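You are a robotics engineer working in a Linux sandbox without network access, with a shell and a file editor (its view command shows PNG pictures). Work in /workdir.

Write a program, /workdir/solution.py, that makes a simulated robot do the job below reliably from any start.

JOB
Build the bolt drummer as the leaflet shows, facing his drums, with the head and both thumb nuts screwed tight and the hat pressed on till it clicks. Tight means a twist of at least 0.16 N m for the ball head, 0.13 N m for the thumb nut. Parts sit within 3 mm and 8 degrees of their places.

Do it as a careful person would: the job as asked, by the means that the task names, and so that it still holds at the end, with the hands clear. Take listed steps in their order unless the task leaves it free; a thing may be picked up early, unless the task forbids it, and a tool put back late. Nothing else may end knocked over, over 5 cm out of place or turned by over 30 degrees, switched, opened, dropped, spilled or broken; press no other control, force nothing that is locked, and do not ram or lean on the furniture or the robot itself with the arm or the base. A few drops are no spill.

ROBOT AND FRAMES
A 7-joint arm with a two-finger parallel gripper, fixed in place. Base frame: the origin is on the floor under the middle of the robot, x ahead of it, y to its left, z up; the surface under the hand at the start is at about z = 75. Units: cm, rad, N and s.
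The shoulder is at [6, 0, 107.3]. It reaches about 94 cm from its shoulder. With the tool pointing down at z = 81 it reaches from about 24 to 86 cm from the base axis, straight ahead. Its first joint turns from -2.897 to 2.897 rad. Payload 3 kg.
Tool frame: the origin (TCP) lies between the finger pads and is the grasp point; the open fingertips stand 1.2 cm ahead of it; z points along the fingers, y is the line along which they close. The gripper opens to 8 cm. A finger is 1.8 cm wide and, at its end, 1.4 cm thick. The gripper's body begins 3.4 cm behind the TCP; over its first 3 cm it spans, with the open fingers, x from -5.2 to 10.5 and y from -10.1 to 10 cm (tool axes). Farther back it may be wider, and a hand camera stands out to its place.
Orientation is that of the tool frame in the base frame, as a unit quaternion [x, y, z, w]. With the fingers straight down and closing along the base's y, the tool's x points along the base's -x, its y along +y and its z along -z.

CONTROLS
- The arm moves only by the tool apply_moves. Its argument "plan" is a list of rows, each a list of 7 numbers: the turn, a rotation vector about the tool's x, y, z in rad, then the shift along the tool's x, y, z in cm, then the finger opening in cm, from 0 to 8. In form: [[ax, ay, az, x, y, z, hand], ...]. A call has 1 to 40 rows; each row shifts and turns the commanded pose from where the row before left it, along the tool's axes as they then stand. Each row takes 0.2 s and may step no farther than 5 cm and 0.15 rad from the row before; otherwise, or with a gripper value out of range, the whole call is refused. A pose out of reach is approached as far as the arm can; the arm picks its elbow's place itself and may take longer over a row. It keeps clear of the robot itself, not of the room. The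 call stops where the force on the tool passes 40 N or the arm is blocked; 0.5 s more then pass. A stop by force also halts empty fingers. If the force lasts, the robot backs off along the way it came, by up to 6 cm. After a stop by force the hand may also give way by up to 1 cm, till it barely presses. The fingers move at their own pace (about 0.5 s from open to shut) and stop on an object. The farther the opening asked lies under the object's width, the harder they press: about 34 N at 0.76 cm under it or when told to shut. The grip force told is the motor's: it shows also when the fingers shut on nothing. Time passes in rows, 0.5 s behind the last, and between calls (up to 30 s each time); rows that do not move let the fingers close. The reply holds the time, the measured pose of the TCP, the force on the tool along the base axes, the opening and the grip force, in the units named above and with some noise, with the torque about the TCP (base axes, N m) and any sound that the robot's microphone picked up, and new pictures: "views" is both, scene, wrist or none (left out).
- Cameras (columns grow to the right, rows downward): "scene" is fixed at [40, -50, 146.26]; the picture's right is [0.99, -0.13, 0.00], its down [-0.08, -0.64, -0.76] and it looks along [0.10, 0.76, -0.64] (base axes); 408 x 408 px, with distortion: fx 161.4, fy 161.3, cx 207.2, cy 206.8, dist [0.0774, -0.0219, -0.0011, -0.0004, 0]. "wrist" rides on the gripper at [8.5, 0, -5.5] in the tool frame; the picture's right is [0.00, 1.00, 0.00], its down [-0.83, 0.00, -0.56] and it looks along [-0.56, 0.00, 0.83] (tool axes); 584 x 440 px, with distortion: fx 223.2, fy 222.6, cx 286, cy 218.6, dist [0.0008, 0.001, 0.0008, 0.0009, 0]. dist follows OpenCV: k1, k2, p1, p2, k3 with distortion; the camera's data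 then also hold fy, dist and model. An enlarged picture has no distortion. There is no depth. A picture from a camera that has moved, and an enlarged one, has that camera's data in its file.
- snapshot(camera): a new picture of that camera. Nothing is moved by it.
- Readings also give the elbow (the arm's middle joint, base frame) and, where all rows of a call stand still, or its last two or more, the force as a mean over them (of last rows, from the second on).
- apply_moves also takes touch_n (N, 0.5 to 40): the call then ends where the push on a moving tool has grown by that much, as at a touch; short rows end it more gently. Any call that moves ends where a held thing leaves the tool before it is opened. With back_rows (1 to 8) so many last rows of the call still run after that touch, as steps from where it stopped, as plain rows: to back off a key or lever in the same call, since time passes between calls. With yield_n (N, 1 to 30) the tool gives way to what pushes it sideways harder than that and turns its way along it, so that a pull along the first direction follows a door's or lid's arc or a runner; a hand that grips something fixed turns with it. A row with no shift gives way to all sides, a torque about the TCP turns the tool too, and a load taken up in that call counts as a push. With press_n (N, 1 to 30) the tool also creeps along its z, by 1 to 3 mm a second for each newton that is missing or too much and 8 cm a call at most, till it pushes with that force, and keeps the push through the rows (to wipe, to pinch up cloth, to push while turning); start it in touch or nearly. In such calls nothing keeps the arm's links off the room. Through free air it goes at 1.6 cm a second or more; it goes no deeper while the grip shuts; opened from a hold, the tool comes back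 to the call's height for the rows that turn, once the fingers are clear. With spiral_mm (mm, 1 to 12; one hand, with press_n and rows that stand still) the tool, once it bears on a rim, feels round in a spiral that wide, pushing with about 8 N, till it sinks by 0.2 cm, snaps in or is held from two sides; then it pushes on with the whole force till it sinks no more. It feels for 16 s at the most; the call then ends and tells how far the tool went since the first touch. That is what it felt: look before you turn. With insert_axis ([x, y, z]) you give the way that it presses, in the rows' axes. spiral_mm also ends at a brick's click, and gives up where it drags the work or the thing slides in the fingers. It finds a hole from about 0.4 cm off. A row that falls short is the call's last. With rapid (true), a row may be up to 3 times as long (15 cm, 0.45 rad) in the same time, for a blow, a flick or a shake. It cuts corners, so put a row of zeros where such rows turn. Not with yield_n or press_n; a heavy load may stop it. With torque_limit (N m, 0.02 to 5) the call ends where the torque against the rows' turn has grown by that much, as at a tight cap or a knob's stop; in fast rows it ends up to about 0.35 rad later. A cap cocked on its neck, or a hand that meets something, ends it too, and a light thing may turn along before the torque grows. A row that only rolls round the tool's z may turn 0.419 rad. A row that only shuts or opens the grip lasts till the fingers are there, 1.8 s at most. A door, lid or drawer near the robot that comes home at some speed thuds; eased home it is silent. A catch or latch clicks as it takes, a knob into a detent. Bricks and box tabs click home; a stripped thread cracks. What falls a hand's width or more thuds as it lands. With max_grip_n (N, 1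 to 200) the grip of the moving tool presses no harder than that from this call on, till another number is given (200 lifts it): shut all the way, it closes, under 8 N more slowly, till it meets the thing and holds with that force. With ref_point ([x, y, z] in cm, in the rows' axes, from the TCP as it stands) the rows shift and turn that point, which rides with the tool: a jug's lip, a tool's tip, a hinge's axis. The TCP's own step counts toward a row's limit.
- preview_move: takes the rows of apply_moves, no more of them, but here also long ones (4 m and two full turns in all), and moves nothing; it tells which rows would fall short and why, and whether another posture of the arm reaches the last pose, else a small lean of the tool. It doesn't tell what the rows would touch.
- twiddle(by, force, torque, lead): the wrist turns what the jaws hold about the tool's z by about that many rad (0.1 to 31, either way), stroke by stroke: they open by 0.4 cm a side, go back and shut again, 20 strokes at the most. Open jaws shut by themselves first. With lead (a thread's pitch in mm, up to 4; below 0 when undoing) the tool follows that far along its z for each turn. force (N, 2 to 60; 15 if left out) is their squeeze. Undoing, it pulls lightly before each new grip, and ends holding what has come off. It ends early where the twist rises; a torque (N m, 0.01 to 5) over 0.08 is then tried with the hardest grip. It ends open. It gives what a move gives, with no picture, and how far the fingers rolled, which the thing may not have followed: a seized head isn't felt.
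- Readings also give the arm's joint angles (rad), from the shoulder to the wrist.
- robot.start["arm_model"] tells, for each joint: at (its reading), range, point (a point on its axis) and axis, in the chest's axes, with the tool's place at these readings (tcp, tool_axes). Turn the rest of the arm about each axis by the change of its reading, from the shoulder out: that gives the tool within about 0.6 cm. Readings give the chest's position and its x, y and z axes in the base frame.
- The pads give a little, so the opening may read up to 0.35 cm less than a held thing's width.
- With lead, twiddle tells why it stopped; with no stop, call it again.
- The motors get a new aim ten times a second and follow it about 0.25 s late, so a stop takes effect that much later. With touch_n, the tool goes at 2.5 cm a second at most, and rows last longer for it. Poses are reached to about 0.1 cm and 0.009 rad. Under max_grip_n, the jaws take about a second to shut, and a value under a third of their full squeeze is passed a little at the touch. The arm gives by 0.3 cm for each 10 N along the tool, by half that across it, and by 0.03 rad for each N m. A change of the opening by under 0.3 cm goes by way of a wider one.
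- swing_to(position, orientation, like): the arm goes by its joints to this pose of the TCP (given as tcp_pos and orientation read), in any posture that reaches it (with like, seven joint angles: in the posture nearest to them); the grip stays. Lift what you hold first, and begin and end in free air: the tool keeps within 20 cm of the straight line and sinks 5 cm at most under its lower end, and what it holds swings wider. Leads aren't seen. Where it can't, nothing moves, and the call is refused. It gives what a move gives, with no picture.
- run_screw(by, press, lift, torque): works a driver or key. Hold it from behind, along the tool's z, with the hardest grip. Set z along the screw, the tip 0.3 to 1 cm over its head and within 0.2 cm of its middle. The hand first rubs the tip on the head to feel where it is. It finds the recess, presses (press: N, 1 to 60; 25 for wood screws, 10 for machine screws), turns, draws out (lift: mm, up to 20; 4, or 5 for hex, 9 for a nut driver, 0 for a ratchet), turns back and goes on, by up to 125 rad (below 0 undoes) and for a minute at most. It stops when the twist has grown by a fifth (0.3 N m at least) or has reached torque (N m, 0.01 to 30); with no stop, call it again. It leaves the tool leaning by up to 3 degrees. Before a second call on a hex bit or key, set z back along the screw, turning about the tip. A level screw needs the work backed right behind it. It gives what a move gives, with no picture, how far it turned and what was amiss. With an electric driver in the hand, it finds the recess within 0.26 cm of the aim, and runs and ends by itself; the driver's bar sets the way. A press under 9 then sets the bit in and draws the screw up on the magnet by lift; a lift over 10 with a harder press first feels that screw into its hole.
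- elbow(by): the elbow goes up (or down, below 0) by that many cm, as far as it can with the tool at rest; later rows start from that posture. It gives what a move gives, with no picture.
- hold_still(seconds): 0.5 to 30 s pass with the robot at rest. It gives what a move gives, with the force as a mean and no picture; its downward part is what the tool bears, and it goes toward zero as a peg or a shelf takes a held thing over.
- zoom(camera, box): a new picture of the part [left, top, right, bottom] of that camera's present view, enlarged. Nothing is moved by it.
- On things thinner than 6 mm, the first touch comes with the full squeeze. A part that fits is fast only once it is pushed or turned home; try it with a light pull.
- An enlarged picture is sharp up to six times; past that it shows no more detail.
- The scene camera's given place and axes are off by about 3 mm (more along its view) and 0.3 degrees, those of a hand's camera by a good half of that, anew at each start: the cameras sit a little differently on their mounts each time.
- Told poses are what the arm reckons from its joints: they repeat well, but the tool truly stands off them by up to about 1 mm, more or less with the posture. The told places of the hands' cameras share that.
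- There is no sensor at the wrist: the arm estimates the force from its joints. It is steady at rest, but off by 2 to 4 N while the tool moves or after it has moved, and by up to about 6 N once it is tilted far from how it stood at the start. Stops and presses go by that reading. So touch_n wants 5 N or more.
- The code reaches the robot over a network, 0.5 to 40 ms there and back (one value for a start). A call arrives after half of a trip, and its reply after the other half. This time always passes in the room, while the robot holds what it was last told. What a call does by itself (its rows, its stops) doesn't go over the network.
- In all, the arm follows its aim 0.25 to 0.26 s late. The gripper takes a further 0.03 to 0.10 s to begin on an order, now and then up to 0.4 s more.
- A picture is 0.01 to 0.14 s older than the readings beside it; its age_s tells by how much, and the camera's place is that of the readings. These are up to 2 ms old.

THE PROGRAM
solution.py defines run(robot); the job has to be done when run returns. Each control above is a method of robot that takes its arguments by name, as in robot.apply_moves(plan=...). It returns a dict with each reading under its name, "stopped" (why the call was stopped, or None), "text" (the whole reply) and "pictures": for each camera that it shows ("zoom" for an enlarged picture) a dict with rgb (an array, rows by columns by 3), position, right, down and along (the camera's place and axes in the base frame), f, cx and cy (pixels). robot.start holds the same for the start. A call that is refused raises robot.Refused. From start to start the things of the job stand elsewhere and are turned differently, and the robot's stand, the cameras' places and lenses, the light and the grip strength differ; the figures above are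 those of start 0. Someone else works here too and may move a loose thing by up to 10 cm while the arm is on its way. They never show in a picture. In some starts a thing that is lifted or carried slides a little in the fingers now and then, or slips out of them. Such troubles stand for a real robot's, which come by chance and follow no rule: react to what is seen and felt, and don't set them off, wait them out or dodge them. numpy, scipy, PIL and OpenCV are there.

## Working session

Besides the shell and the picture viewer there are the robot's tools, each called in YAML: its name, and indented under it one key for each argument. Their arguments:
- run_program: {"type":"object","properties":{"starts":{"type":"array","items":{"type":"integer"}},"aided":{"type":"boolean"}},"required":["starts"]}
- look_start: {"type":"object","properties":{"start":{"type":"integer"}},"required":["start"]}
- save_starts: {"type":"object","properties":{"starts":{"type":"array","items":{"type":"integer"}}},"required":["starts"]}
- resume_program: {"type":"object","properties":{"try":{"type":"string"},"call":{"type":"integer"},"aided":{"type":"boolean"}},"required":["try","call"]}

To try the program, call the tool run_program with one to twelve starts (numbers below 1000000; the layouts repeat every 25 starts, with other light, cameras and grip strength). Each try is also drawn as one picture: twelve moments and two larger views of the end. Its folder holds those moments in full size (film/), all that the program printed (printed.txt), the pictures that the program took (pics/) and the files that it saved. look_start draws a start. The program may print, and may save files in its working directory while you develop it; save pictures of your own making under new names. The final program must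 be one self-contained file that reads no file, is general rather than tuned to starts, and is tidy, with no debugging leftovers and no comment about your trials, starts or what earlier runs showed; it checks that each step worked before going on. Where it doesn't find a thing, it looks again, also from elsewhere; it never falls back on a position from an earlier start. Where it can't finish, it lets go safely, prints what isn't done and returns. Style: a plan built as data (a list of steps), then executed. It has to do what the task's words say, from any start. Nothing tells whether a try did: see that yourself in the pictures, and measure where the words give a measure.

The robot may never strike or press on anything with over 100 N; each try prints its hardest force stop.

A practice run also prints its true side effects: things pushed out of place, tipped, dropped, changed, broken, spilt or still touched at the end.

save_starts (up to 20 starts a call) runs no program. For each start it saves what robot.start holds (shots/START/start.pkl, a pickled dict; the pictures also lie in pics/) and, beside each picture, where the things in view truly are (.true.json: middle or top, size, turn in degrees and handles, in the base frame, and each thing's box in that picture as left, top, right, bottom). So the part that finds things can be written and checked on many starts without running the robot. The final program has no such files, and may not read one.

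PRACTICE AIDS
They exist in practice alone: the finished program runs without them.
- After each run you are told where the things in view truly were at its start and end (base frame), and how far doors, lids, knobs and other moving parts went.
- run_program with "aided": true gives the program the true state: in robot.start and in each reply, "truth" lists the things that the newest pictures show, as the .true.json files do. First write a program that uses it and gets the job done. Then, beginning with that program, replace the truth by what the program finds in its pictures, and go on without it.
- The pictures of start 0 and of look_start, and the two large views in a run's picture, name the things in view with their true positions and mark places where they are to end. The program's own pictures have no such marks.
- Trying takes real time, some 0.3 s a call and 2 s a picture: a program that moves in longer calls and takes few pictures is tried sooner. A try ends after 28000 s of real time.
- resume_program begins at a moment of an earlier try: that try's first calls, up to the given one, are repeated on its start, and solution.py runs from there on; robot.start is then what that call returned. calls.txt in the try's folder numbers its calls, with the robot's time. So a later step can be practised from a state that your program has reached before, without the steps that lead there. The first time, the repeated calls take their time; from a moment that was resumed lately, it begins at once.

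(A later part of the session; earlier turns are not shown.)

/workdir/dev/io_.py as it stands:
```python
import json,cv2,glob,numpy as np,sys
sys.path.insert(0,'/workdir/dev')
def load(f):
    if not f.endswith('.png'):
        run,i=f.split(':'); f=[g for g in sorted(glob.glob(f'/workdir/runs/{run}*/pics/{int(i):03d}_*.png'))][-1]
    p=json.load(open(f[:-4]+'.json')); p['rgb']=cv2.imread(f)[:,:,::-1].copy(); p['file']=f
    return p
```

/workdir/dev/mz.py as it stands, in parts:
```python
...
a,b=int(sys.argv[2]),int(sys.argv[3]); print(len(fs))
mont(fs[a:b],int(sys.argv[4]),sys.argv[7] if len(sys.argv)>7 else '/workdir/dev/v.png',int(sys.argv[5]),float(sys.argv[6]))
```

run_program:
  starts: [12,13,14,15,16,17,18,19,20,21,22,23]
  aided: true

```text
start 12: the program ran to its end; ended at 28 s after 37 calls; force stops 0; side effects: none; picture: runs/011_start12/film.png
truly, at the start (base frame, cm): long nut middle [29.9, 77.7, 76.5], turned 97.0 degrees; wide washer middle [49.1, 46.3, 76.9], turned -45.0 degrees; leg nut middle [34.2, 70.6, 76.0], turned -19.0 degrees; coil spring middle [54.7, 34.7, 77.1], turned 23.0 degrees; arm nut middle [50.4, 29.9, 77.3], turned -45.0 degrees; steel sleeve middle [43.5, 32.9, 77.9], turned -45.0 degrees; small cymbal middle [11.7, 71.1, 76.9], turned -45.0 degrees; small cymbal middle [58.0, 37.5, 76.9], turned -45.0 degrees; tall sleeve middle [18.0, 66.8, 78.9], turned -45.0 degrees; large cymbal middle [7.1, 63.6, 76.9], turned -45.0 degrees; brass sleeve middle [5.2, 72.9, 76.2], turned 11.0 degrees; brass sleeve middle [49.4, 38.4, 76.8], turned 135.0 degrees; copper drum middle [29.8, 37.3, 76.4], turned -32.0 degrees; six-sided drum middle [28.1, 28.4, 75.8], turned -5.0 degrees; ball bearing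 middle [41.2, 30.4, 77.6], turned 124.0 degrees; ball head middle [21.2, 73.4, 77.1], turned -14.0 degrees
truly, at the end (base frame, cm): long nut middle [29.9, 77.7, 76.5], turned 97.0 degrees; wide washer middle [49.1, 46.3, 76.9], turned -45.0 degrees; leg nut middle [34.2, 70.6, 76.0], turned -19.0 degrees; coil spring middle [54.7, 34.7, 77.1], turned 23.0 degrees; arm nut middle [50.4, 29.9, 77.3], turned -45.0 degrees; steel sleeve middle [43.5, 32.9, 77.9], turned -45.0 degrees; small cymbal middle [11.7, 71.1, 76.9], turned -45.0 degrees; small cymbal middle [58.0, 37.5, 76.9], turned -45.0 degrees; tall sleeve middle [18.0, 66.8, 78.9], turned -45.0 degrees; large cymbal middle [7.1, 63.6, 76.9], turned -45.0 degrees; brass sleeve middle [5.2, 72.9, 76.2], turned 11.0 degrees; brass sleeve middle [49.4, 38.4, 76.8], turned 135.0 degrees; copper drum middle [29.8, 37.3, 76.4], turned -32.0 degrees; six-sided drum middle [28.1, 28.4, 75.8], turned -5.0 degrees; ball bearing middle [41.2, 30.4, 77.6], turned 124.0 degrees; ball head middle [21.2, 73.4, 77.1], turned -14.0 degrees

start 13: the program ran to its end; ended at 32 s after 41 calls; force stops 0; side effects: none; picture: runs/011_start13/film.png
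truly, at the start (base frame, cm): long nut middle [48.7, 57.2, 75.8], turned -40.0 degrees; wide washer middle [59.8, 35.7, 76.9], turned -45.0 degrees; leg nut middle [28.5, 64.0, 76.5], turned 160.0 degrees; coil spring middle [61.8, 29.4, 77.1], turned -146.0 degrees; arm nut middle [61.0, 19.3, 77.3], turned -45.0 degrees; steel sleeve middle [54.1, 22.3, 77.9], turned -45.0 degrees; small cymbal middle [22.3, 60.5, 76.9], turned -45.0 degrees; felt washer middle [31.8, 39.6, 76.8], turned -45.0 degrees; small cymbal middle [68.6, 26.9, 76.9], turned -45.0 degrees; tall sleeve middle [28.6, 56.2, 78.9], turned -45.0 degrees; large cymbal middle [17.7, 53.0, 76.9], turned -45.0 degrees; brass sleeve middle [12.5, 56.8, 76.8], turned -24.0 degrees; brass sleeve middle [63.2, 24.6, 76.8], turned -92.0 degrees; copper drum middle [24.8, 43.3, 76.4], turned 38.0 degrees; six-sided drum middle [33.7, 22.6, 75.8], turned -174.0 degrees; ball bearing middle [56.5, 26.0, 77.6], turned 131.0 degrees
truly, at the end (base frame, cm): long nut middle [48.7, 57.2, 75.8], turned -40.0 degrees; wide washer middle [59.8, 35.7, 76.9], turned -45.0 degrees; leg nut middle [28.5, 64.0, 76.5], turned 160.0 degrees; coil spring middle [61.8, 29.4, 77.1], turned -146.0 degrees; arm nut middle [61.0, 19.3, 77.3], turned -45.0 degrees; steel sleeve middle [54.1, 22.3, 77.9], turned -45.0 degrees; small cymbal middle [22.3, 60.5, 76.9], turned -45.0 degrees; small cymbal middle [68.6, 26.9, 76.9], turned -45.0 degrees; tall sleeve middle [28.6, 56.2, 78.9], turned -45.0 degrees; large cymbal middle [17.7, 53.0, 76.9], turned -45.0 degrees; brass sleeve middle [12.5, 56.8, 76.8], turned -24.0 degrees; brass sleeve middle [63.2, 24.6, 76.8], turned -92.0 degrees; copper drum middle [24.8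, 43.3, 76.4], turned 38.0 degrees; six-sided drum middle [33.7, 22.6, 75.8], turned -174.0 degrees; ball bearing middle [56.5, 26.0, 77.6], turned 131.0 degrees; ball head middle [43.8, 63.2, 76.5], turned -75.0 degrees

start 14: the program ran to its end; ended at 26 s after 37 calls; force stops 0; side effects: none; picture: runs/011_start14/film.png
truly, at the start (base frame, cm): long nut middle [38.1, 69.9, 77.1], turned 147.0 degrees; wide washer middle [66.8, 35.7, 76.9], turned -45.0 degrees; leg nut middle [32.6, 65.0, 76.5], turned 60.0 degrees; coil spring middle [67.5, 28.2, 77.1], turned 19.0 degrees; arm nut middle [46.2, 21.7, 77.1], turned -93.0 degrees; steel sleeve middle [61.2, 22.3, 77.9], turned -45.0 degrees; small cymbal middle [29.3, 60.5, 76.9], turned -45.0 degrees; felt washer middle [38.9, 39.6, 76.8], turned -45.0 degrees; small cymbal middle [75.6, 26.9, 76.9], turned -45.0 degrees; tall sleeve middle [35.7, 56.2, 78.9], turned -45.0 degrees; large cymbal middle [24.7, 53.0, 76.9], turned -45.0 degrees; brass sleeve middle [46.4, 37.2, 76.8], turned 125.0 degrees; brass sleeve middle [28.9, 36.1, 76.2], turned -173.0 degrees; copper drum middle [38.3, 48.0, 76.4], turned 49.0 degrees; six-sided drum middle [18.3, 65.7, 75.8], turned 94.0 degrees; ball bearing middle [32.4, 30.0, 77.0], turned 61.0 degrees
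truly, at the end (base frame, cm): long nut middle [38.1, 69.9, 77.1], turned 147.0 degrees; wide washer middle [66.8, 35.7, 76.9], turned -45.0 degrees; leg nut middle [32.6, 65.0, 76.5], turned 60.0 degrees; coil spring middle [67.5, 28.2, 77.1], turned 19.0 degrees; arm nut middle [46.2, 21.7, 77.1], turned -93.0 degrees; steel sleeve middle [61.2, 22.3, 77.9], turned -45.0 degrees; small cymbal middle [29.3, 60.5, 76.9], turned -45.0 degrees; felt washer middle [38.9, 39.6, 76.8], turned -45.0 degrees; small cymbal middle [75.6, 26.9, 76.9], turned -45.0 degrees; tall sleeve middle [35.7, 56.2, 78.9], turned -45.0 degrees; large cymbal middle [24.7, 53.0, 76.9], turned -45.0 degrees; brass sleeve middle [46.4, 37.2, 76.8], turned 125.0 degrees; brass sleeve middle [28.9, 36.1, 76.2], turned -173.0 degrees; copper drum middle [38.3, 48.0, 76.4], turned 49.0 degrees; six-sided drum middle [18.3, 65.7, 75.8], turned 94.0 degrees; ball bearing middle [32.4, 30.0, 77.0], turned 61.0 degrees

start 15: the program ran to its end; ended at 27 s after 37 calls; force stops 0; side effects: none; picture: runs/011_start15/film.png
truly, at the start (base frame, cm): long nut middle [63.2, 25.7, 77.1], turned 8.0 degrees; wide washer middle [67.5, -12.0, 76.9], turned -90.0 degrees; leg nut middle [65.9, 34.6, 77.6], turned -145.0 degrees; coil spring middle [67.5, -18.5, 77.1], turned -90.0 degrees; arm nut middle [56.7, -24.5, 77.3], turned -90.0 degrees; steel sleeve middle [54.0, -17.5, 77.9], turned -90.0 degrees; small cymbal middle [58.5, 32.0, 76.9], turned -90.0 degrees; felt washer middle [50.5, 10.5, 76.8], turned -90.0 degrees; small cymbal middle [67.5, -24.5, 76.9], turned -90.0 degrees; tall sleeve middle [60.0, 24.5, 78.9], turned -90.0 degrees; large cymbal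 middle [50.0, 30.0, 76.9], turned -90.0 degrees; brass sleeve middle [45.3, 42.6, 76.2], turned 22.0 degrees; brass sleeve middle [58.4, 16.9, 76.8], turned 92.0 degrees; copper drum middle [38.7, -11.7, 75.8], turned -25.0 degrees; six-sided drum middle [49.6, 24.0, 76.4], turned 44.0 degrees; ball bearing middle [57.0, -11.9, 77.6], turned -70.0 degrees
truly, at the end (base frame, cm): long nut middle [63.2, 25.7, 77.1], turned 8.0 degrees; wide washer middle [67.5, -12.0, 76.9], turned -90.0 degrees; leg nut middle [65.9, 34.6, 77.6], turned -145.0 degrees; coil spring middle [67.5, -18.5, 77.1], turned -90.0 degrees; arm nut middle [56.7, -24.5, 77.3], turned -90.0 degrees; steel sleeve middle [54.0, -17.5, 77.9], turned -90.0 degrees; small cymbal middle [58.5, 32.0, 76.9], turned -90.0 degrees; small cymbal middle [67.5, -24.5, 76.9], turned -90.0 degrees; tall sleeve middle [60.0, 24.5, 78.9], turned -90.0 degrees; large cymbal middle [50.0, 30.0, 76.9], turned -90.0 degrees; copper drum middle [38.7, -11.7, 75.8], turned -25.0 degrees; six-sided drum middle [49.6, 24.0, 76.4], turned 44.0 degrees; ball bearing middle [57.0, -11.9, 77.6], turned -70.0 degrees; ball head middle [76.3, 14.3, 76.5], turned -55.0 degrees; steel hat middle [45.7, -7.6, 76.2], turned 11.0 degrees; thumb nut middle [40.5, -24.5, 75.5], turned 32.0 degrees

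start 16: the program ran to its end; ended at 36 s after 45 calls; force stops 0; side effects: none; picture: runs/011_start16/film.png
truly, at the start (base frame, cm): long nut middle [41.6, 74.7, 76.5], turned 138.0 degrees; wide washer middle [52.7, 49.9, 76.9], turned -45.0 degrees; leg nut middle [30.3, 80.7, 76.1], turned 135.0 degrees; coil spring middle [56.6, 43.3, 77.1], turned 160.0 degrees; arm nut middle [44.9, 22.6, 77.1], turned -3.0 degrees; steel sleeve middle [47.0, 36.4, 77.9], turned -45.0 degrees; small cymbal middle [15.2, 74.6, 76.9], turned -45.0 degrees; felt washer middle [24.7, 53.7, 76.8], turned -45.0 degrees; small cymbal middle [61.5, 41.0, 76.9], turned -45.0 degrees; tall sleeve middle [21.6, 70.4, 78.9], turned -45.0 degrees; large cymbal middle [10.6, 67.2, 76.9], turned -45.0 degrees; brass sleeve middle [17.0, 61.7, 76.8], turned 33.0 degrees; brass sleeve middle [37.7, 27.2, 75.6], turned 134.0 degrees; copper drum middle [15.6, 51.7, 76.3], turned 133.0 degrees; six-sided drum middle [24.9, 47.2, 76.4], turned 179.0 degrees; ball bearing middle [30.3, 49.6, 77.6], turned -157.0 degrees
truly, at the end (base frame, cm): long nut middle [41.6, 74.7, 76.5], turned 138.0 degrees; leg nut middle [30.3, 80.7, 76.1], turned 135.0 degrees; coil spring middle [56.6, 43.3, 77.1], turned 160.0 degrees; arm nut middle [44.9, 22.6, 77.1], turned -3.0 degrees; steel sleeve middle [47.0, 36.4, 77.9], turned -45.0 degrees; small cymbal middle [15.2, 74.6, 76.9], turned -45.0 degrees; felt washer middle [24.7, 53.7, 76.8], turned -45.0 degrees; small cymbal middle [61.5, 41.0, 76.9], turned -45.0 degrees; large cymbal middle [10.6, 67.2, 76.9], turned -45.0 degrees; brass sleeve middle [17.0, 61.7, 76.8], turned 33.0 degrees; brass sleeve middle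 [37.7, 27.2, 75.6], turned 134.0 degrees; copper drum middle [15.6, 51.7, 76.3], turned 133.0 degrees; six-sided drum middle [24.9, 47.2, 76.4], turned 179.0 degrees; ball bearing middle [30.3, 49.6, 77.6], turned -157.0 degrees; ball head middle [32.0, 69.2, 77.1], turned 8.0 degrees; thumb nut middle [33.1, 29.4, 75.5], turned 19.0 degrees
truly, parts that move: left alt key slides from 0 (shut) to 4 (open) mm: -0 at the start, -0 to -0 on the way, -0 at the end; space key slides from 0 (shut) to 4 (open) mm: -0 at the start, -0 to -0 on the way, -0 at the end; right alt key slides from 0 (shut) to 4 (open) mm: -0 at the start, -0 to -0 on the way, -0 at the end

start 17: the program ran to its end; ended at 31 s after 41 calls; force stops 0; side effects: none; picture: runs/011_start17/film.png
truly, at the start (base frame, cm): long nut middle [34.7, 59.5, 77.1], turned 54.0 degrees; wide washer middle [59.8, 42.8, 76.9], turned -45.0 degrees; leg nut middle [40.0, 74.2, 75.9], turned 47.0 degrees; coil spring middle [64.3, 38.2, 77.1], turned -45.0 degrees; small cymbal middle [22.3, 67.5, 76.9], turned -45.0 degrees; felt washer middle [31.8, 46.7, 76.8], turned -45.0 degrees; small cymbal middle [68.6, 33.9, 76.9], turned -45.0 degrees; tall sleeve middle [28.6, 63.3, 78.9], turned -45.0 degrees; large cymbal middle [17.7, 60.1, 76.9], turned -45.0 degrees; brass sleeve middle [31.5, 33.7, 76.2], turned 121.0 degrees; brass sleeve middle [24.8, 60.7, 76.8], turned 114.0 degrees; copper drum middle [46.9, 16.8, 75.8], turned -120.0 degrees; six-sided drum middle [14.0, 67.3, 76.2], turned -21.0 degrees; ball bearing middle [42.6, 39.3, 77.6], turned 153.0 degrees; ball head middle [57.8, 39.0, 77.1], turned 50.0 degrees; steel hat middle [34.3, 48.9, 76.2],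 turned 135.0 degrees
truly, at the end (base frame, cm): wide washer middle [59.8, 42.8, 76.9], turned -45.0 degrees; coil spring middle [64.3, 38.2, 77.1], turned -45.0 degrees; arm nut middle [59.6, 25.3, 77.6], turned -63.0 degrees; steel sleeve middle [54.1, 29.3, 77.9], turned -45.0 degrees; small cymbal middle [68.6, 33.9, 76.9], turned -45.0 degrees; copper drum middle [46.9, 16.8, 75.8], turned -120.0 degrees; ball bearing middle [42.6, 39.3, 77.6], turned 153.0 degrees; ball head middle [57.8, 39.0, 77.1], turned 50.0 degrees; thumb nut middle [45.8, 35.1, 76.1], turned -41.0 degrees; thumb nut middle [39.8, 29.2, 76.1], turned 137.0 degrees; kitchen scale tare button middle [85.5, 18.3, 76.9], slid to -0.0 (shut 0.0, open 0.2); kitchen scale middle [87.7, 28.3, 75.9], turned -45.0 degrees; drummer leaflet middle [70.6, 53.5, 88.3], turned -45.0 degrees; blue project board middle [42.1, 46.3, 77.3], turned -45.0 degrees; steel plinth middle [45.6, 49.9, 81.1], turned -45.0 degrees
truly, parts that move: kitchen scale tare button slides from 0 (shut) to 2 (open) mm: -0 at the start, -0 to -0 on the way, -0 at the end

start 18: the program ran to its end; ended at 29 s after 41 calls; force stops 0; side effects: none; picture: runs/011_start18/film.png
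truly, at the start (base frame, cm): long nut middle [84.7, 41.9, 75.8], turned 91.0 degrees; leg nut middle [80.9, 34.5, 76.2], turned -108.0 degrees; coil spring middle [75.0, -6.9, 77.1], turned -177.0 degrees; arm nut middle [66.7, -14.5, 77.3], turned -90.0 degrees; steel sleeve middle [64.0, -7.5, 77.9], turned -90.0 degrees; small cymbal middle [68.5, 42.0, 76.9], turned -90.0 degrees; felt washer middle [60.5, 20.5, 76.8], turned -90.0 degrees; small cymbal middle [77.5, -14.5, 76.9], turned -90.0 degrees; tall sleeve middle [70.0, 34.5, 78.9], turned -90.0 degrees; large cymbal middle [60.0, 40.0, 76.9], turned -90.0 degrees; brass sleeve middle [64.9, 27.3, 76.8], turned -69.0 degrees; brass sleeve middle [63.8, 17.6, 76.8], turned 13.0 degrees; copper drum middle [48.4, -5.9, 75.8], turned 107.0 degrees; six-sided drum middle [51.4, 22.8, 75.8], turned 159.0 degrees; ball bearing middle [50.0, -11.7, 77.0], turned 78.0 degrees; ball head middle [72.6, 30.9, 77.1], turned 91.0 degrees
truly, at the end (base frame, cm): wide washer middle [77.5, -2.0, 76.9], turned -90.0 degrees; coil spring middle [75.0, -6.9, 77.1], turned -177.0 degrees; arm nut middle [66.7, -14.5, 77.3], turned -90.0 degrees; steel sleeve middle [64.0, -7.5, 77.9], turned -90.0 degrees; small cymbal middle [77.5, -14.5, 76.9], turned -90.0 degrees; tall sleeve middle [70.0, 34.5, 78.9], turned -90.0 degrees; large cymbal middle [60.0, 40.0, 76.9], turned -90.0 degrees; copper drum middle [48.4, -5.9, 75.8], turned 107.0 degrees; six-sided drum middle [51.4, 22.8, 75.8], turned 159.0 degrees; ball bearing middle [50.0, -11.7, 77.0], turned 78.0 degrees; steel hat middle [59.3, 7.3, 76.2], turned -73.0 degrees; kitchen scale tare button middle [78.4, -37.5, 76.9], slid to -0.0 (shut 0.0, open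 0.2); kitchen scale middle [87.0, -32.0, 75.9], turned -90.0 degrees; drummer leaflet middle [92.8, -2.1, 88.3], turned -90.0 degrees; blue project board middle [67.5, 13.0, 77.3], turned -90.0 degrees; steel plinth middle [72.5, 13.0, 81.1], turned -90.0 degrees
truly, parts that move: kitchen scale tare button slides from 0 (shut) to 2 (open) mm: -0 at the start, -0 to -0 on the way, -0 at the end

start 19: the program ran to its end; ended at 34 s after 41 calls; force stops 0; side effects: none; picture: runs/011_start19/film.png
truly, at the start (base frame, cm): long nut middle [76.6, 7.6, 76.5], turned -117.0 degrees; wide washer middle [67.5, -17.0, 76.9], turned -90.0 degrees; leg nut middle [66.0, 26.0, 76.8], turned 7.0 degrees; coil spring middle [69.9, -25.6, 77.1], turned 139.0 degrees; arm nut middle [51.1, -29.7, 76.7], turned 38.0 degrees; steel sleeve middle [54.0, -22.5, 77.9], turned -90.0 degrees; small cymbal middle [58.5, 27.0, 76.9], turned -90.0 degrees; felt washer middle [50.5, 5.5, 76.8], turned -90.0 degrees; small cymbal middle [67.5, -29.5, 76.9], turned -90.0 degrees; tall sleeve middle [60.0, 19.5, 78.9], turned -90.0 degrees; large cymbal middle [50.0, 25.0, 76.9], turned -90.0 degrees; brass sleeve middle [43.1, 3.9, 76.8], turned -152.0 degrees; brass sleeve middle [39.2, -19.4, 76.2], turned 7.0 degrees; copper drum middle [53.0, 10.6, 76.4], turned 157.0 degrees; six-sided drum middle [56.4, 33.2, 76.1], turned -123.0 degrees; ball bearing middle [40.2, -12.1, 77.0], turned 57.0 degrees
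truly, at the end (base frame, cm): leg nut middle [66.0, 26.0, 76.8], turned 7.0 degrees; small cymbal middle [58.5, 27.0, 76.9], turned -90.0 degrees; felt washer middle [50.5, 5.5, 76.8], turned -90.0 degrees; tall sleeve middle [60.0, 19.5, 78.9], turned -90.0 degrees; large cymbal middle [50.0, 25.0, 76.9], turned -90.0 degrees; brass sleeve middle [43.1, 3.9, 76.8], turned -152.0 degrees; copper drum middle [53.0, 10.6, 76.4], turned 157.0 degrees; six-sided drum middle [56.4, 33.2, 76.1], turned -123.0 degrees; ball bearing middle [40.2, -12.1, 77.0], turned 57.0 degrees; ball head middle [76.2, 18.5, 76.5], turned 7.0 degrees; thumb nut middle [63.9, 16.5, 76.1], turned -177.0 degrees; left control key middle [81.5, 31.5, 77.5], slid to -0.0 (shut 0.0, open 0.4); system key middle [81.7, 29.1, 77.5], slid to -0.0 (shut 0.0, open 0.4); left alt key middle [82.0, 26.8, 77.5], slid to -0.0 (shut 0.0, open 0.4); jack plug middle [71.0, 49.2, 75.5], turned -91.0 degrees; red wire middle [81.3, 36.2, 76.2]
truly, parts that move: left control key slides from 0 (shut) to 4 (open) mm: -0 at the start, -0 to -0 on the way, -0 at the end; system key slides from 0 (shut) to 4 (open) mm: -0 at the start, -0 to -0 on the way, -0 at the end; left alt key slides from 0 (shut) to 4 (open) mm: -0 at the start, -0 to -0 on the way, -0 at the end

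start 20: the program ran to its end; ended at 31 s after 37 calls; force stops 0; side effects: none; picture: runs/011_start20/film.png
truly, at the start (base frame, cm): wide washer middle [56.2, 46.3, 76.9], turned -45.0 degrees; coil spring middle [63.1, 41.3, 77.1], turned -162.0 degrees; arm nut middle [57.4, 29.9, 77.3], turned -45.0 degrees; steel sleeve middle [50.5, 32.9, 77.9], turned -45.0 degrees; felt washer middle [28.3, 50.2, 76.8], turned -45.0 degrees; small cymbal middle [65.0, 37.5, 76.9], turned -45.0 degrees; tall sleeve middle [25.1, 66.8, 78.9], turned -45.0 degrees; copper drum middle [47.6, 37.8, 76.4], turned 69.0 degrees; ball bearing middle [37.3, 27.6, 77.0], turned 135.0 degrees; ball head middle [42.9, 71.9, 76.5], turned 157.0 degrees; steel hat middle [29.7, 39.6, 76.2], turned 167.0 degrees; thumb nut middle [28.1, 64.6, 76.1], turned -1.0 degrees; blue project board middle [38.5, 49.9, 77.3], turned -45.0 degrees; steel plinth middle [42.1, 53.4, 81.1], turned -45.0 degrees
truly, at the end (base frame, cm): long nut middle [31.3, 84.2, 76.5], turned 109.0 degrees; leg nut middle [27.9, 75.1, 76.5], turned -127.0 degrees; arm nut middle [57.4, 29.9, 77.3], turned -45.0 degrees; small cymbal middle [18.7, 71.1, 76.9], turned -45.0 degrees; tall sleeve middle [25.1, 66.8, 78.9], turned -45.0 degrees; large cymbal middle [14.1, 63.6, 76.9], turned -45.0 degrees; copper drum middle [47.6, 37.8, 76.4], turned 69.0 degrees; six-sided drum middle [9.8, 75.9, 75.8], turned 53.0 degrees; ball bearing middle [37.3, 27.6, 77.0], turned 135.0 degrees; ball head middle [42.9, 71.9, 76.5], turned 157.0 degrees; thumb nut middle [28.1, 64.6, 76.1], turned -1.0 degrees; space key middle [41.1, 83.2, 77.5], slid to -0.0 (shut 0.0, open 0.4); right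 alt key middle [46.7, 78.8, 77.5], slid to -0.0 (shut 0.0, open 0.4); left alt key middle [35.5, 87.6, 77.5], slid to -0.0 (shut 0.0, open 0.4); b key middle [42.1, 84.8, 77.5], slid to -0.0 (shut 0.0, open 0.4); n key middle [43.6, 83.7, 77.5], slid to -0.0 (shut 0.0, open 0.4)
truly, parts that move: space key slides from 0 (shut) to 4 (open) mm: -0 at the start, -0 to -0 on the way, -0 at the end; right alt key slides from 0 (shut) to 4 (open) mm: -0 at the start, -0 to -0 on the way, -0 at the end; left alt key slides from 0 (shut) to 4 (open) mm: -0 at the start, -0 to -0 on the way, -0 at the end; b key slides from 0 (shut) to 4 (open) mm: -0 at the start, -0 to -0 on the way, -0 at the end; n key slides from 0 (shut) to 4 (open) mm: -0 at the start, -0 to -0 on the way, -0 at the end

start 21: the program ran to its end; ended at 31 s after 37 calls; force stops 0; side effects: none; picture: runs/011_start21/film.png
truly, at the start (base frame, cm): long nut middle [11.0, 69.8, 76.5], turned -30.0 degrees; wide washer middle [42.0, 62.5, 76.9], turned 0.0 degrees; leg nut middle [2.9, 70.9, 75.9], turned -91.0 degrees; coil spring middle [48.4, 60.4, 77.1], turned -103.0 degrees; arm nut middle [54.1, 39.2, 76.6], turned -84.0 degrees; steel sleeve middle [47.5, 49.0, 77.9], turned 0.0 degrees; small cymbal middle [-2.0, 53.5, 76.9], turned 0.0 degrees; felt washer middle [19.5, 45.5, 76.8], turned 0.0 degrees; small cymbal middle [54.5, 62.5, 76.9], turned 0.0 degrees; tall sleeve middle [5.5, 55.0, 78.9], turned 0.0 degrees; large cymbal middle [0.0, 45.0, 76.9], turned 0.0 degrees; brass sleeve middle [42.9, 51.2, 76.8], turned 140.0 degrees; brass sleeve middle [45.6, 37.0, 76.2], turned -81.0 degrees; copper drum middle [37.8, 40.5, 76.4], turned 160.0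 degrees; six-sided drum middle [-15.9, 52.7, 75.8], turned 4.0 degrees; ball bearing middle [23.8, 45.5, 77.6], turned -84.0 degrees
truly, at the end (base frame, cm): long nut middle [11.0, 69.8, 76.5], turned -30.0 degrees; wide washer middle [42.0, 62.5, 76.9], turned 0.0 degrees; leg nut middle [2.9, 70.9, 75.9], turned -91.0 degrees; coil spring middle [48.4, 60.4, 77.1], turned -103.0 degrees; arm nut middle [54.1, 39.2, 76.6], turned -84.0 degrees; steel sleeve middle [47.5, 49.0, 77.9], turned 0.0 degrees; small cymbal middle [-2.0, 53.5, 76.9], turned 0.0 degrees; small cymbal middle [54.5, 62.5, 76.9], turned 0.0 degrees; large cymbal middle [0.0, 45.0, 76.9], turned 0.0 degrees; brass sleeve middle [42.9, 51.2, 76.8], turned 140.0 degrees; brass sleeve middle [45.6, 37.0, 76.2], turned -81.0 degrees; copper drum middle [37.8, 40.5, 76.4], turned 160.0 degrees; six-sided drum middle [-15.9, 52.7, 75.8], turned 4.0 degrees; ball bearing middle [23.8, 45.5, 77.6], turned -84.0 degrees; ball head middle [10.5, 59.6, 77.1], turned -83.0 degrees; steel hat middle [52.4, 52.6, 76.2], turned -4.0 degrees

start 22: the program ran to its end; ended at 31 s after 41 calls; force stops 0; side effects: none; picture: runs/011_start22/film.png
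truly, at the start (base frame, cm): long nut middle [52.0, 64.0, 76.5], turned -126.0 degrees; wide washer middle [66.8, 35.7, 76.9], turned -45.0 degrees; leg nut middle [38.0, 65.1, 76.5], turned -10.0 degrees; coil spring middle [71.4, 31.1, 77.1], turned -45.0 degrees; arm nut middle [65.3, 15.3, 77.6], turned -66.0 degrees; steel sleeve middle [61.2, 22.3, 77.9], turned -45.0 degrees; small cymbal middle [29.3, 60.5, 76.9], turned -45.0 degrees; felt washer middle [38.9, 39.6, 76.8], turned -45.0 degrees; small cymbal middle [75.7, 26.9, 76.9], turned -45.0 degrees; tall sleeve middle [35.7, 56.2, 78.9], turned -45.0 degrees; large cymbal middle [24.7, 53.0, 76.9], turned -45.0 degrees; brass sleeve middle [39.0, 57.6, 76.8], turned -153.0 degrees; brass sleeve middle [30.8, 35.6, 76.2], turned 7.0 degrees; copper drum middle [35.1, 31.9, 76.2], turned -26.0 degrees; six-sided drum middle [33.7, 51.8, 76.4], turned 23.0 degrees; ball bearing middle [44.4, 19.5, 77.0], turned -8.0 degrees
truly, at the end (base frame, cm): long nut middle [52.0, 64.0, 76.5], turned -126.0 degrees; wide washer middle [66.8, 35.7, 76.9], turned -45.0 degrees; arm nut middle [65.3, 15.3, 77.6], turned -66.0 degrees; steel sleeve middle [61.2, 22.3, 77.9], turned -45.0 degrees; small cymbal middle [29.3, 60.5, 76.9], turned -45.0 degrees; felt washer middle [38.9, 39.6, 76.8], turned -45.0 degrees; tall sleeve middle [35.7, 56.2, 78.9], turned -45.0 degrees; large cymbal middle [24.7, 53.0, 76.9], turned -45.0 degrees; brass sleeve middle [30.8, 35.6, 76.2], turned 7.0 degrees; copper drum middle [35.1, 31.9, 76.2], turned -26.0 degrees; six-sided drum middle [33.7, 51.8, 76.4], turned 23.0 degrees; ball bearing middle [44.4, 19.5, 77.0], turned -8.0 degrees; ball head middle [44.6, 54.7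, 77.1], turned 128.0 degrees; steel hat middle [61.9, 30.8, 76.2], turned -45.0 degrees; thumb nut middle [52.9, 19.0, 76.1], turned 133.0 degrees; thumb nut middle [70.2, 26.4, 76.1], turned -67.0 degrees

start 23: the program ran to its end; ended at 26 s after 37 calls; force stops 0; side effects: none; picture: runs/011_start23/film.png
truly, at the start (base frame, cm): long nut middle [81.1, 44.8, 77.1], turned -59.0 degrees; wide washer middle [77.5, -2.0, 76.9], turned -90.0 degrees; leg nut middle [81.4, 27.5, 76.2], turned -135.0 degrees; coil spring middle [75.5, -10.0, 77.1], turned -96.0 degrees; arm nut middle [66.7, -14.5, 77.3], turned -90.0 degrees; steel sleeve middle [64.0, -7.5, 77.9], turned -90.0 degrees; small cymbal middle [68.5, 42.0, 76.9], turned -90.0 degrees; felt washer middle [60.5, 20.5, 76.8], turned -90.0 degrees; small cymbal middle [77.5, -14.5, 76.9], turned -90.0 degrees; tall sleeve middle [70.0, 34.5, 78.9], turned -90.0 degrees; large cymbal middle [60.0, 40.0, 76.9], turned -90.0 degrees; brass sleeve middle [52.1, 0.5, 76.2], turned -21.0 degrees; brass sleeve middle [54.0, 25.8, 76.8], turned 28.0 degrees; copper drum middle [57.3, -7.6, 76.4], turned -96.0 degrees; six-sided drum middle [49.4, 39.1, 75.8], turned -3.0 degrees; ball bearing middle [55.0, 4.9, 77.6], turned -127.0 degrees
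truly, at the end (base frame, cm): wide washer middle [77.5, -2.0, 76.9], turned -90.0 degrees; coil spring middle [75.5, -10.0, 77.1], turned -96.0 degrees; arm nut middle [66.7, -14.5, 77.3], turned -90.0 degrees; steel sleeve middle [64.0, -7.5, 77.9], turned -90.0 degrees; small cymbal middle [77.5, -14.5, 76.9], turned -90.0 degrees; large cymbal middle [60.0, 40.0, 76.9], turned -90.0 degrees; brass sleeve middle [52.1, 0.5, 76.2], turned -21.0 degrees; copper drum middle [57.3, -7.6, 76.4], turned -96.0 degrees; six-sided drum middle [49.4, 39.1, 75.8], turned -3.0 degrees; ball bearing middle [55.0, 4.9, 77.6], turned -127.0 degrees; steel hat middle [64.0, -1.6, 76.2], turned 66.0 degrees; thumb nut middle [56.7, 0.1, 76.1], turned 146.0 degrees; thumb nut middle [70.4, -6.6, 76.1], turned 32.0 degrees; kitchen scale tare button middle [78.4, -37.5, 76.9], slid to -0.0 (shut 0.0, open 0.2); kitchen scale middle [87.0, -32.0, 75.9], turned -90.0 degrees; drummer leaflet middle [92.8, -2.1, 88.3], turned -90.0 degrees
truly, parts that move: kitchen scale tare button slides from 0 (shut) to 2 (open) mm: -0 at the start, -0 to -0 on the way, -0 at the end
```

run_program:
  starts: [24]
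  aided: true

```text
start 24: the program ran to its end; ended at 27 s after 37 calls; force stops 0; side effects: none; picture: runs/012_start24/film.png
truly, at the start (base frame, cm): long nut middle [29.3, 77.2, 76.5], turned 55.0 degrees; wide washer middle [49.1, 46.3, 76.9], turned -45.0 degrees; leg nut middle [26.6, 80.9, 75.9], turned -131.0 degrees; coil spring middle [53.7, 41.7, 77.1], turned -45.0 degrees; arm nut middle [32.1, 27.5, 77.4], turned -140.0 degrees; steel sleeve middle [43.5, 32.9, 77.9], turned -45.0 degrees; small cymbal middle [11.6, 71.1, 76.9], turned -45.0 degrees; felt washer middle [21.2, 50.2, 76.8], turned -45.0 degrees; small cymbal middle [58.0, 37.5, 76.9], turned -45.0 degrees; tall sleeve middle [18.0, 66.8, 78.9], turned -45.0 degrees; large cymbal middle [7.0, 63.6, 76.9], turned -45.0 degrees; brass sleeve middle [24.3, 42.7, 76.8], turned 159.0 degrees; brass sleeve middle [19.4, 36.8, 76.2], turned 21.0 degrees; copper drum middle [13.0, 48.7, 76.4], turned 178.0 degrees; six-sided drum middle [16.0, 58.5, 76.4], turned 64.0 degrees; ball bearing middle [15.4, 40.1, 77.0], turned -74.0 degrees
truly, at the end (base frame, cm): long nut middle [29.3, 77.2, 76.5], turned 55.0 degrees; wide washer middle [49.1, 46.3, 76.9], turned -45.0 degrees; leg nut middle [26.6, 80.9, 75.9], turned -131.0 degrees; coil spring middle [53.7, 41.7, 77.1], turned -45.0 degrees; arm nut middle [32.1, 27.5, 77.4], turned -140.0 degrees; steel sleeve middle [43.5, 32.9, 77.9], turned -45.0 degrees; felt washer middle [21.2, 50.2, 76.8], turned -45.0 degrees; small cymbal middle [58.0, 37.5, 76.9], turned -45.0 degrees; tall sleeve middle [18.0, 66.8, 78.9], turned -45.0 degrees; large cymbal middle [7.0, 63.6, 76.9], turned -45.0 degrees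; brass sleeve middle [24.3, 42.7, 76.8], turned 159.0 degrees; brass sleeve middle [19.4, 36.8, 76.2], turned 21.0 degrees; copper drum middle [13.0, 48.7, 76.4], turned 178.0 degrees; six-sided drum middle [16.0, 58.5, 76.4], turned 64.0 degrees; ball bearing middle [15.4, 40.1, 77.0], turned -74.0 degrees; steel hat middle [31.7, 40.2, 76.2], turned -37.0 degrees
```

```bash
cd /workdir; cat >> dev/io_.py <<'EOF'
import pickle
def survey(s):
    f=[g for g in glob.glob(f'/workdir/runs/01[012]_start{s}/survey.pkl')][0]
    return pickle.load(open(f,'rb'))
def grid(ims,cols,out='/workdir/dev/v.png',w=292,labels=None,gamma=0.75):
    o=[]
    for i,im in enumerate(ims):
        im=cv2.resize(np.ascontiguousarray(im[:,:,::-1]),(w,int(w*ims[0].shape[0]/ims[0].shape[1])),interpolation=cv2.INTER_AREA)
        im=(255*(im/255.)**gamma).astype(np.uint8)
        if labels: cv2.putText(im,str(labels[i]),(3,13),0,0.45,(0,255,255),1)
        o.append(im)
    while len(o)%cols: o.append(np.zeros_like(o[0]))
    cv2.imwrite(out,np.vstack([np.hstack(o[i:i+cols]) for i in range(0,len(o),cols)]))
EOF
python3 - <<'EOF'
import sys; sys.path.insert(0,'dev')
from io_ import *
ims=[];lab=[]
for name in ('arm nut','leg nut'):
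  for s in range(25):
    d=survey(s); c=[(t,p) for t,p in d['close'] if t['name']==name]
    if c and not (name=='arm nut' and c[0][0]['tilt']==0): ims.append(c[1][1]['rgb'][::-1,::-1]); lab.append(f"{s} t{c[0][0]['tilt']}")
grid(ims,7,w=280,labels=lab)
ims=[]
for s in range(25):
    d=survey(s); p=d['wrist'][1]; B=d['B']
    # rectify leaflet plane
    c=np.array(p['position']); M=np.array([p['right'],p['down'],p['along']])
    P=np.array([[-7,24,89,1],[30,24,89,1],[30,16.5,75,1],[-7,16.5,75,1]])@B.T
    q=(P[:,:3]-c)@M.T; uv=q[:,:2]/q[:,2:]*p['f']+[p['cx'],p['cy']]
    H=cv2.getPerspectiveTransform(uv.astype(np.float32),np.float32([[0,0],[390,0],[390,170],[0,170]]))
    ims.append(cv2.warpPerspective(p['rgb'],H,(390,170)))
grid(ims,5,'dev/v2.png',w=390)
EOF
```

```text
(no output)
```

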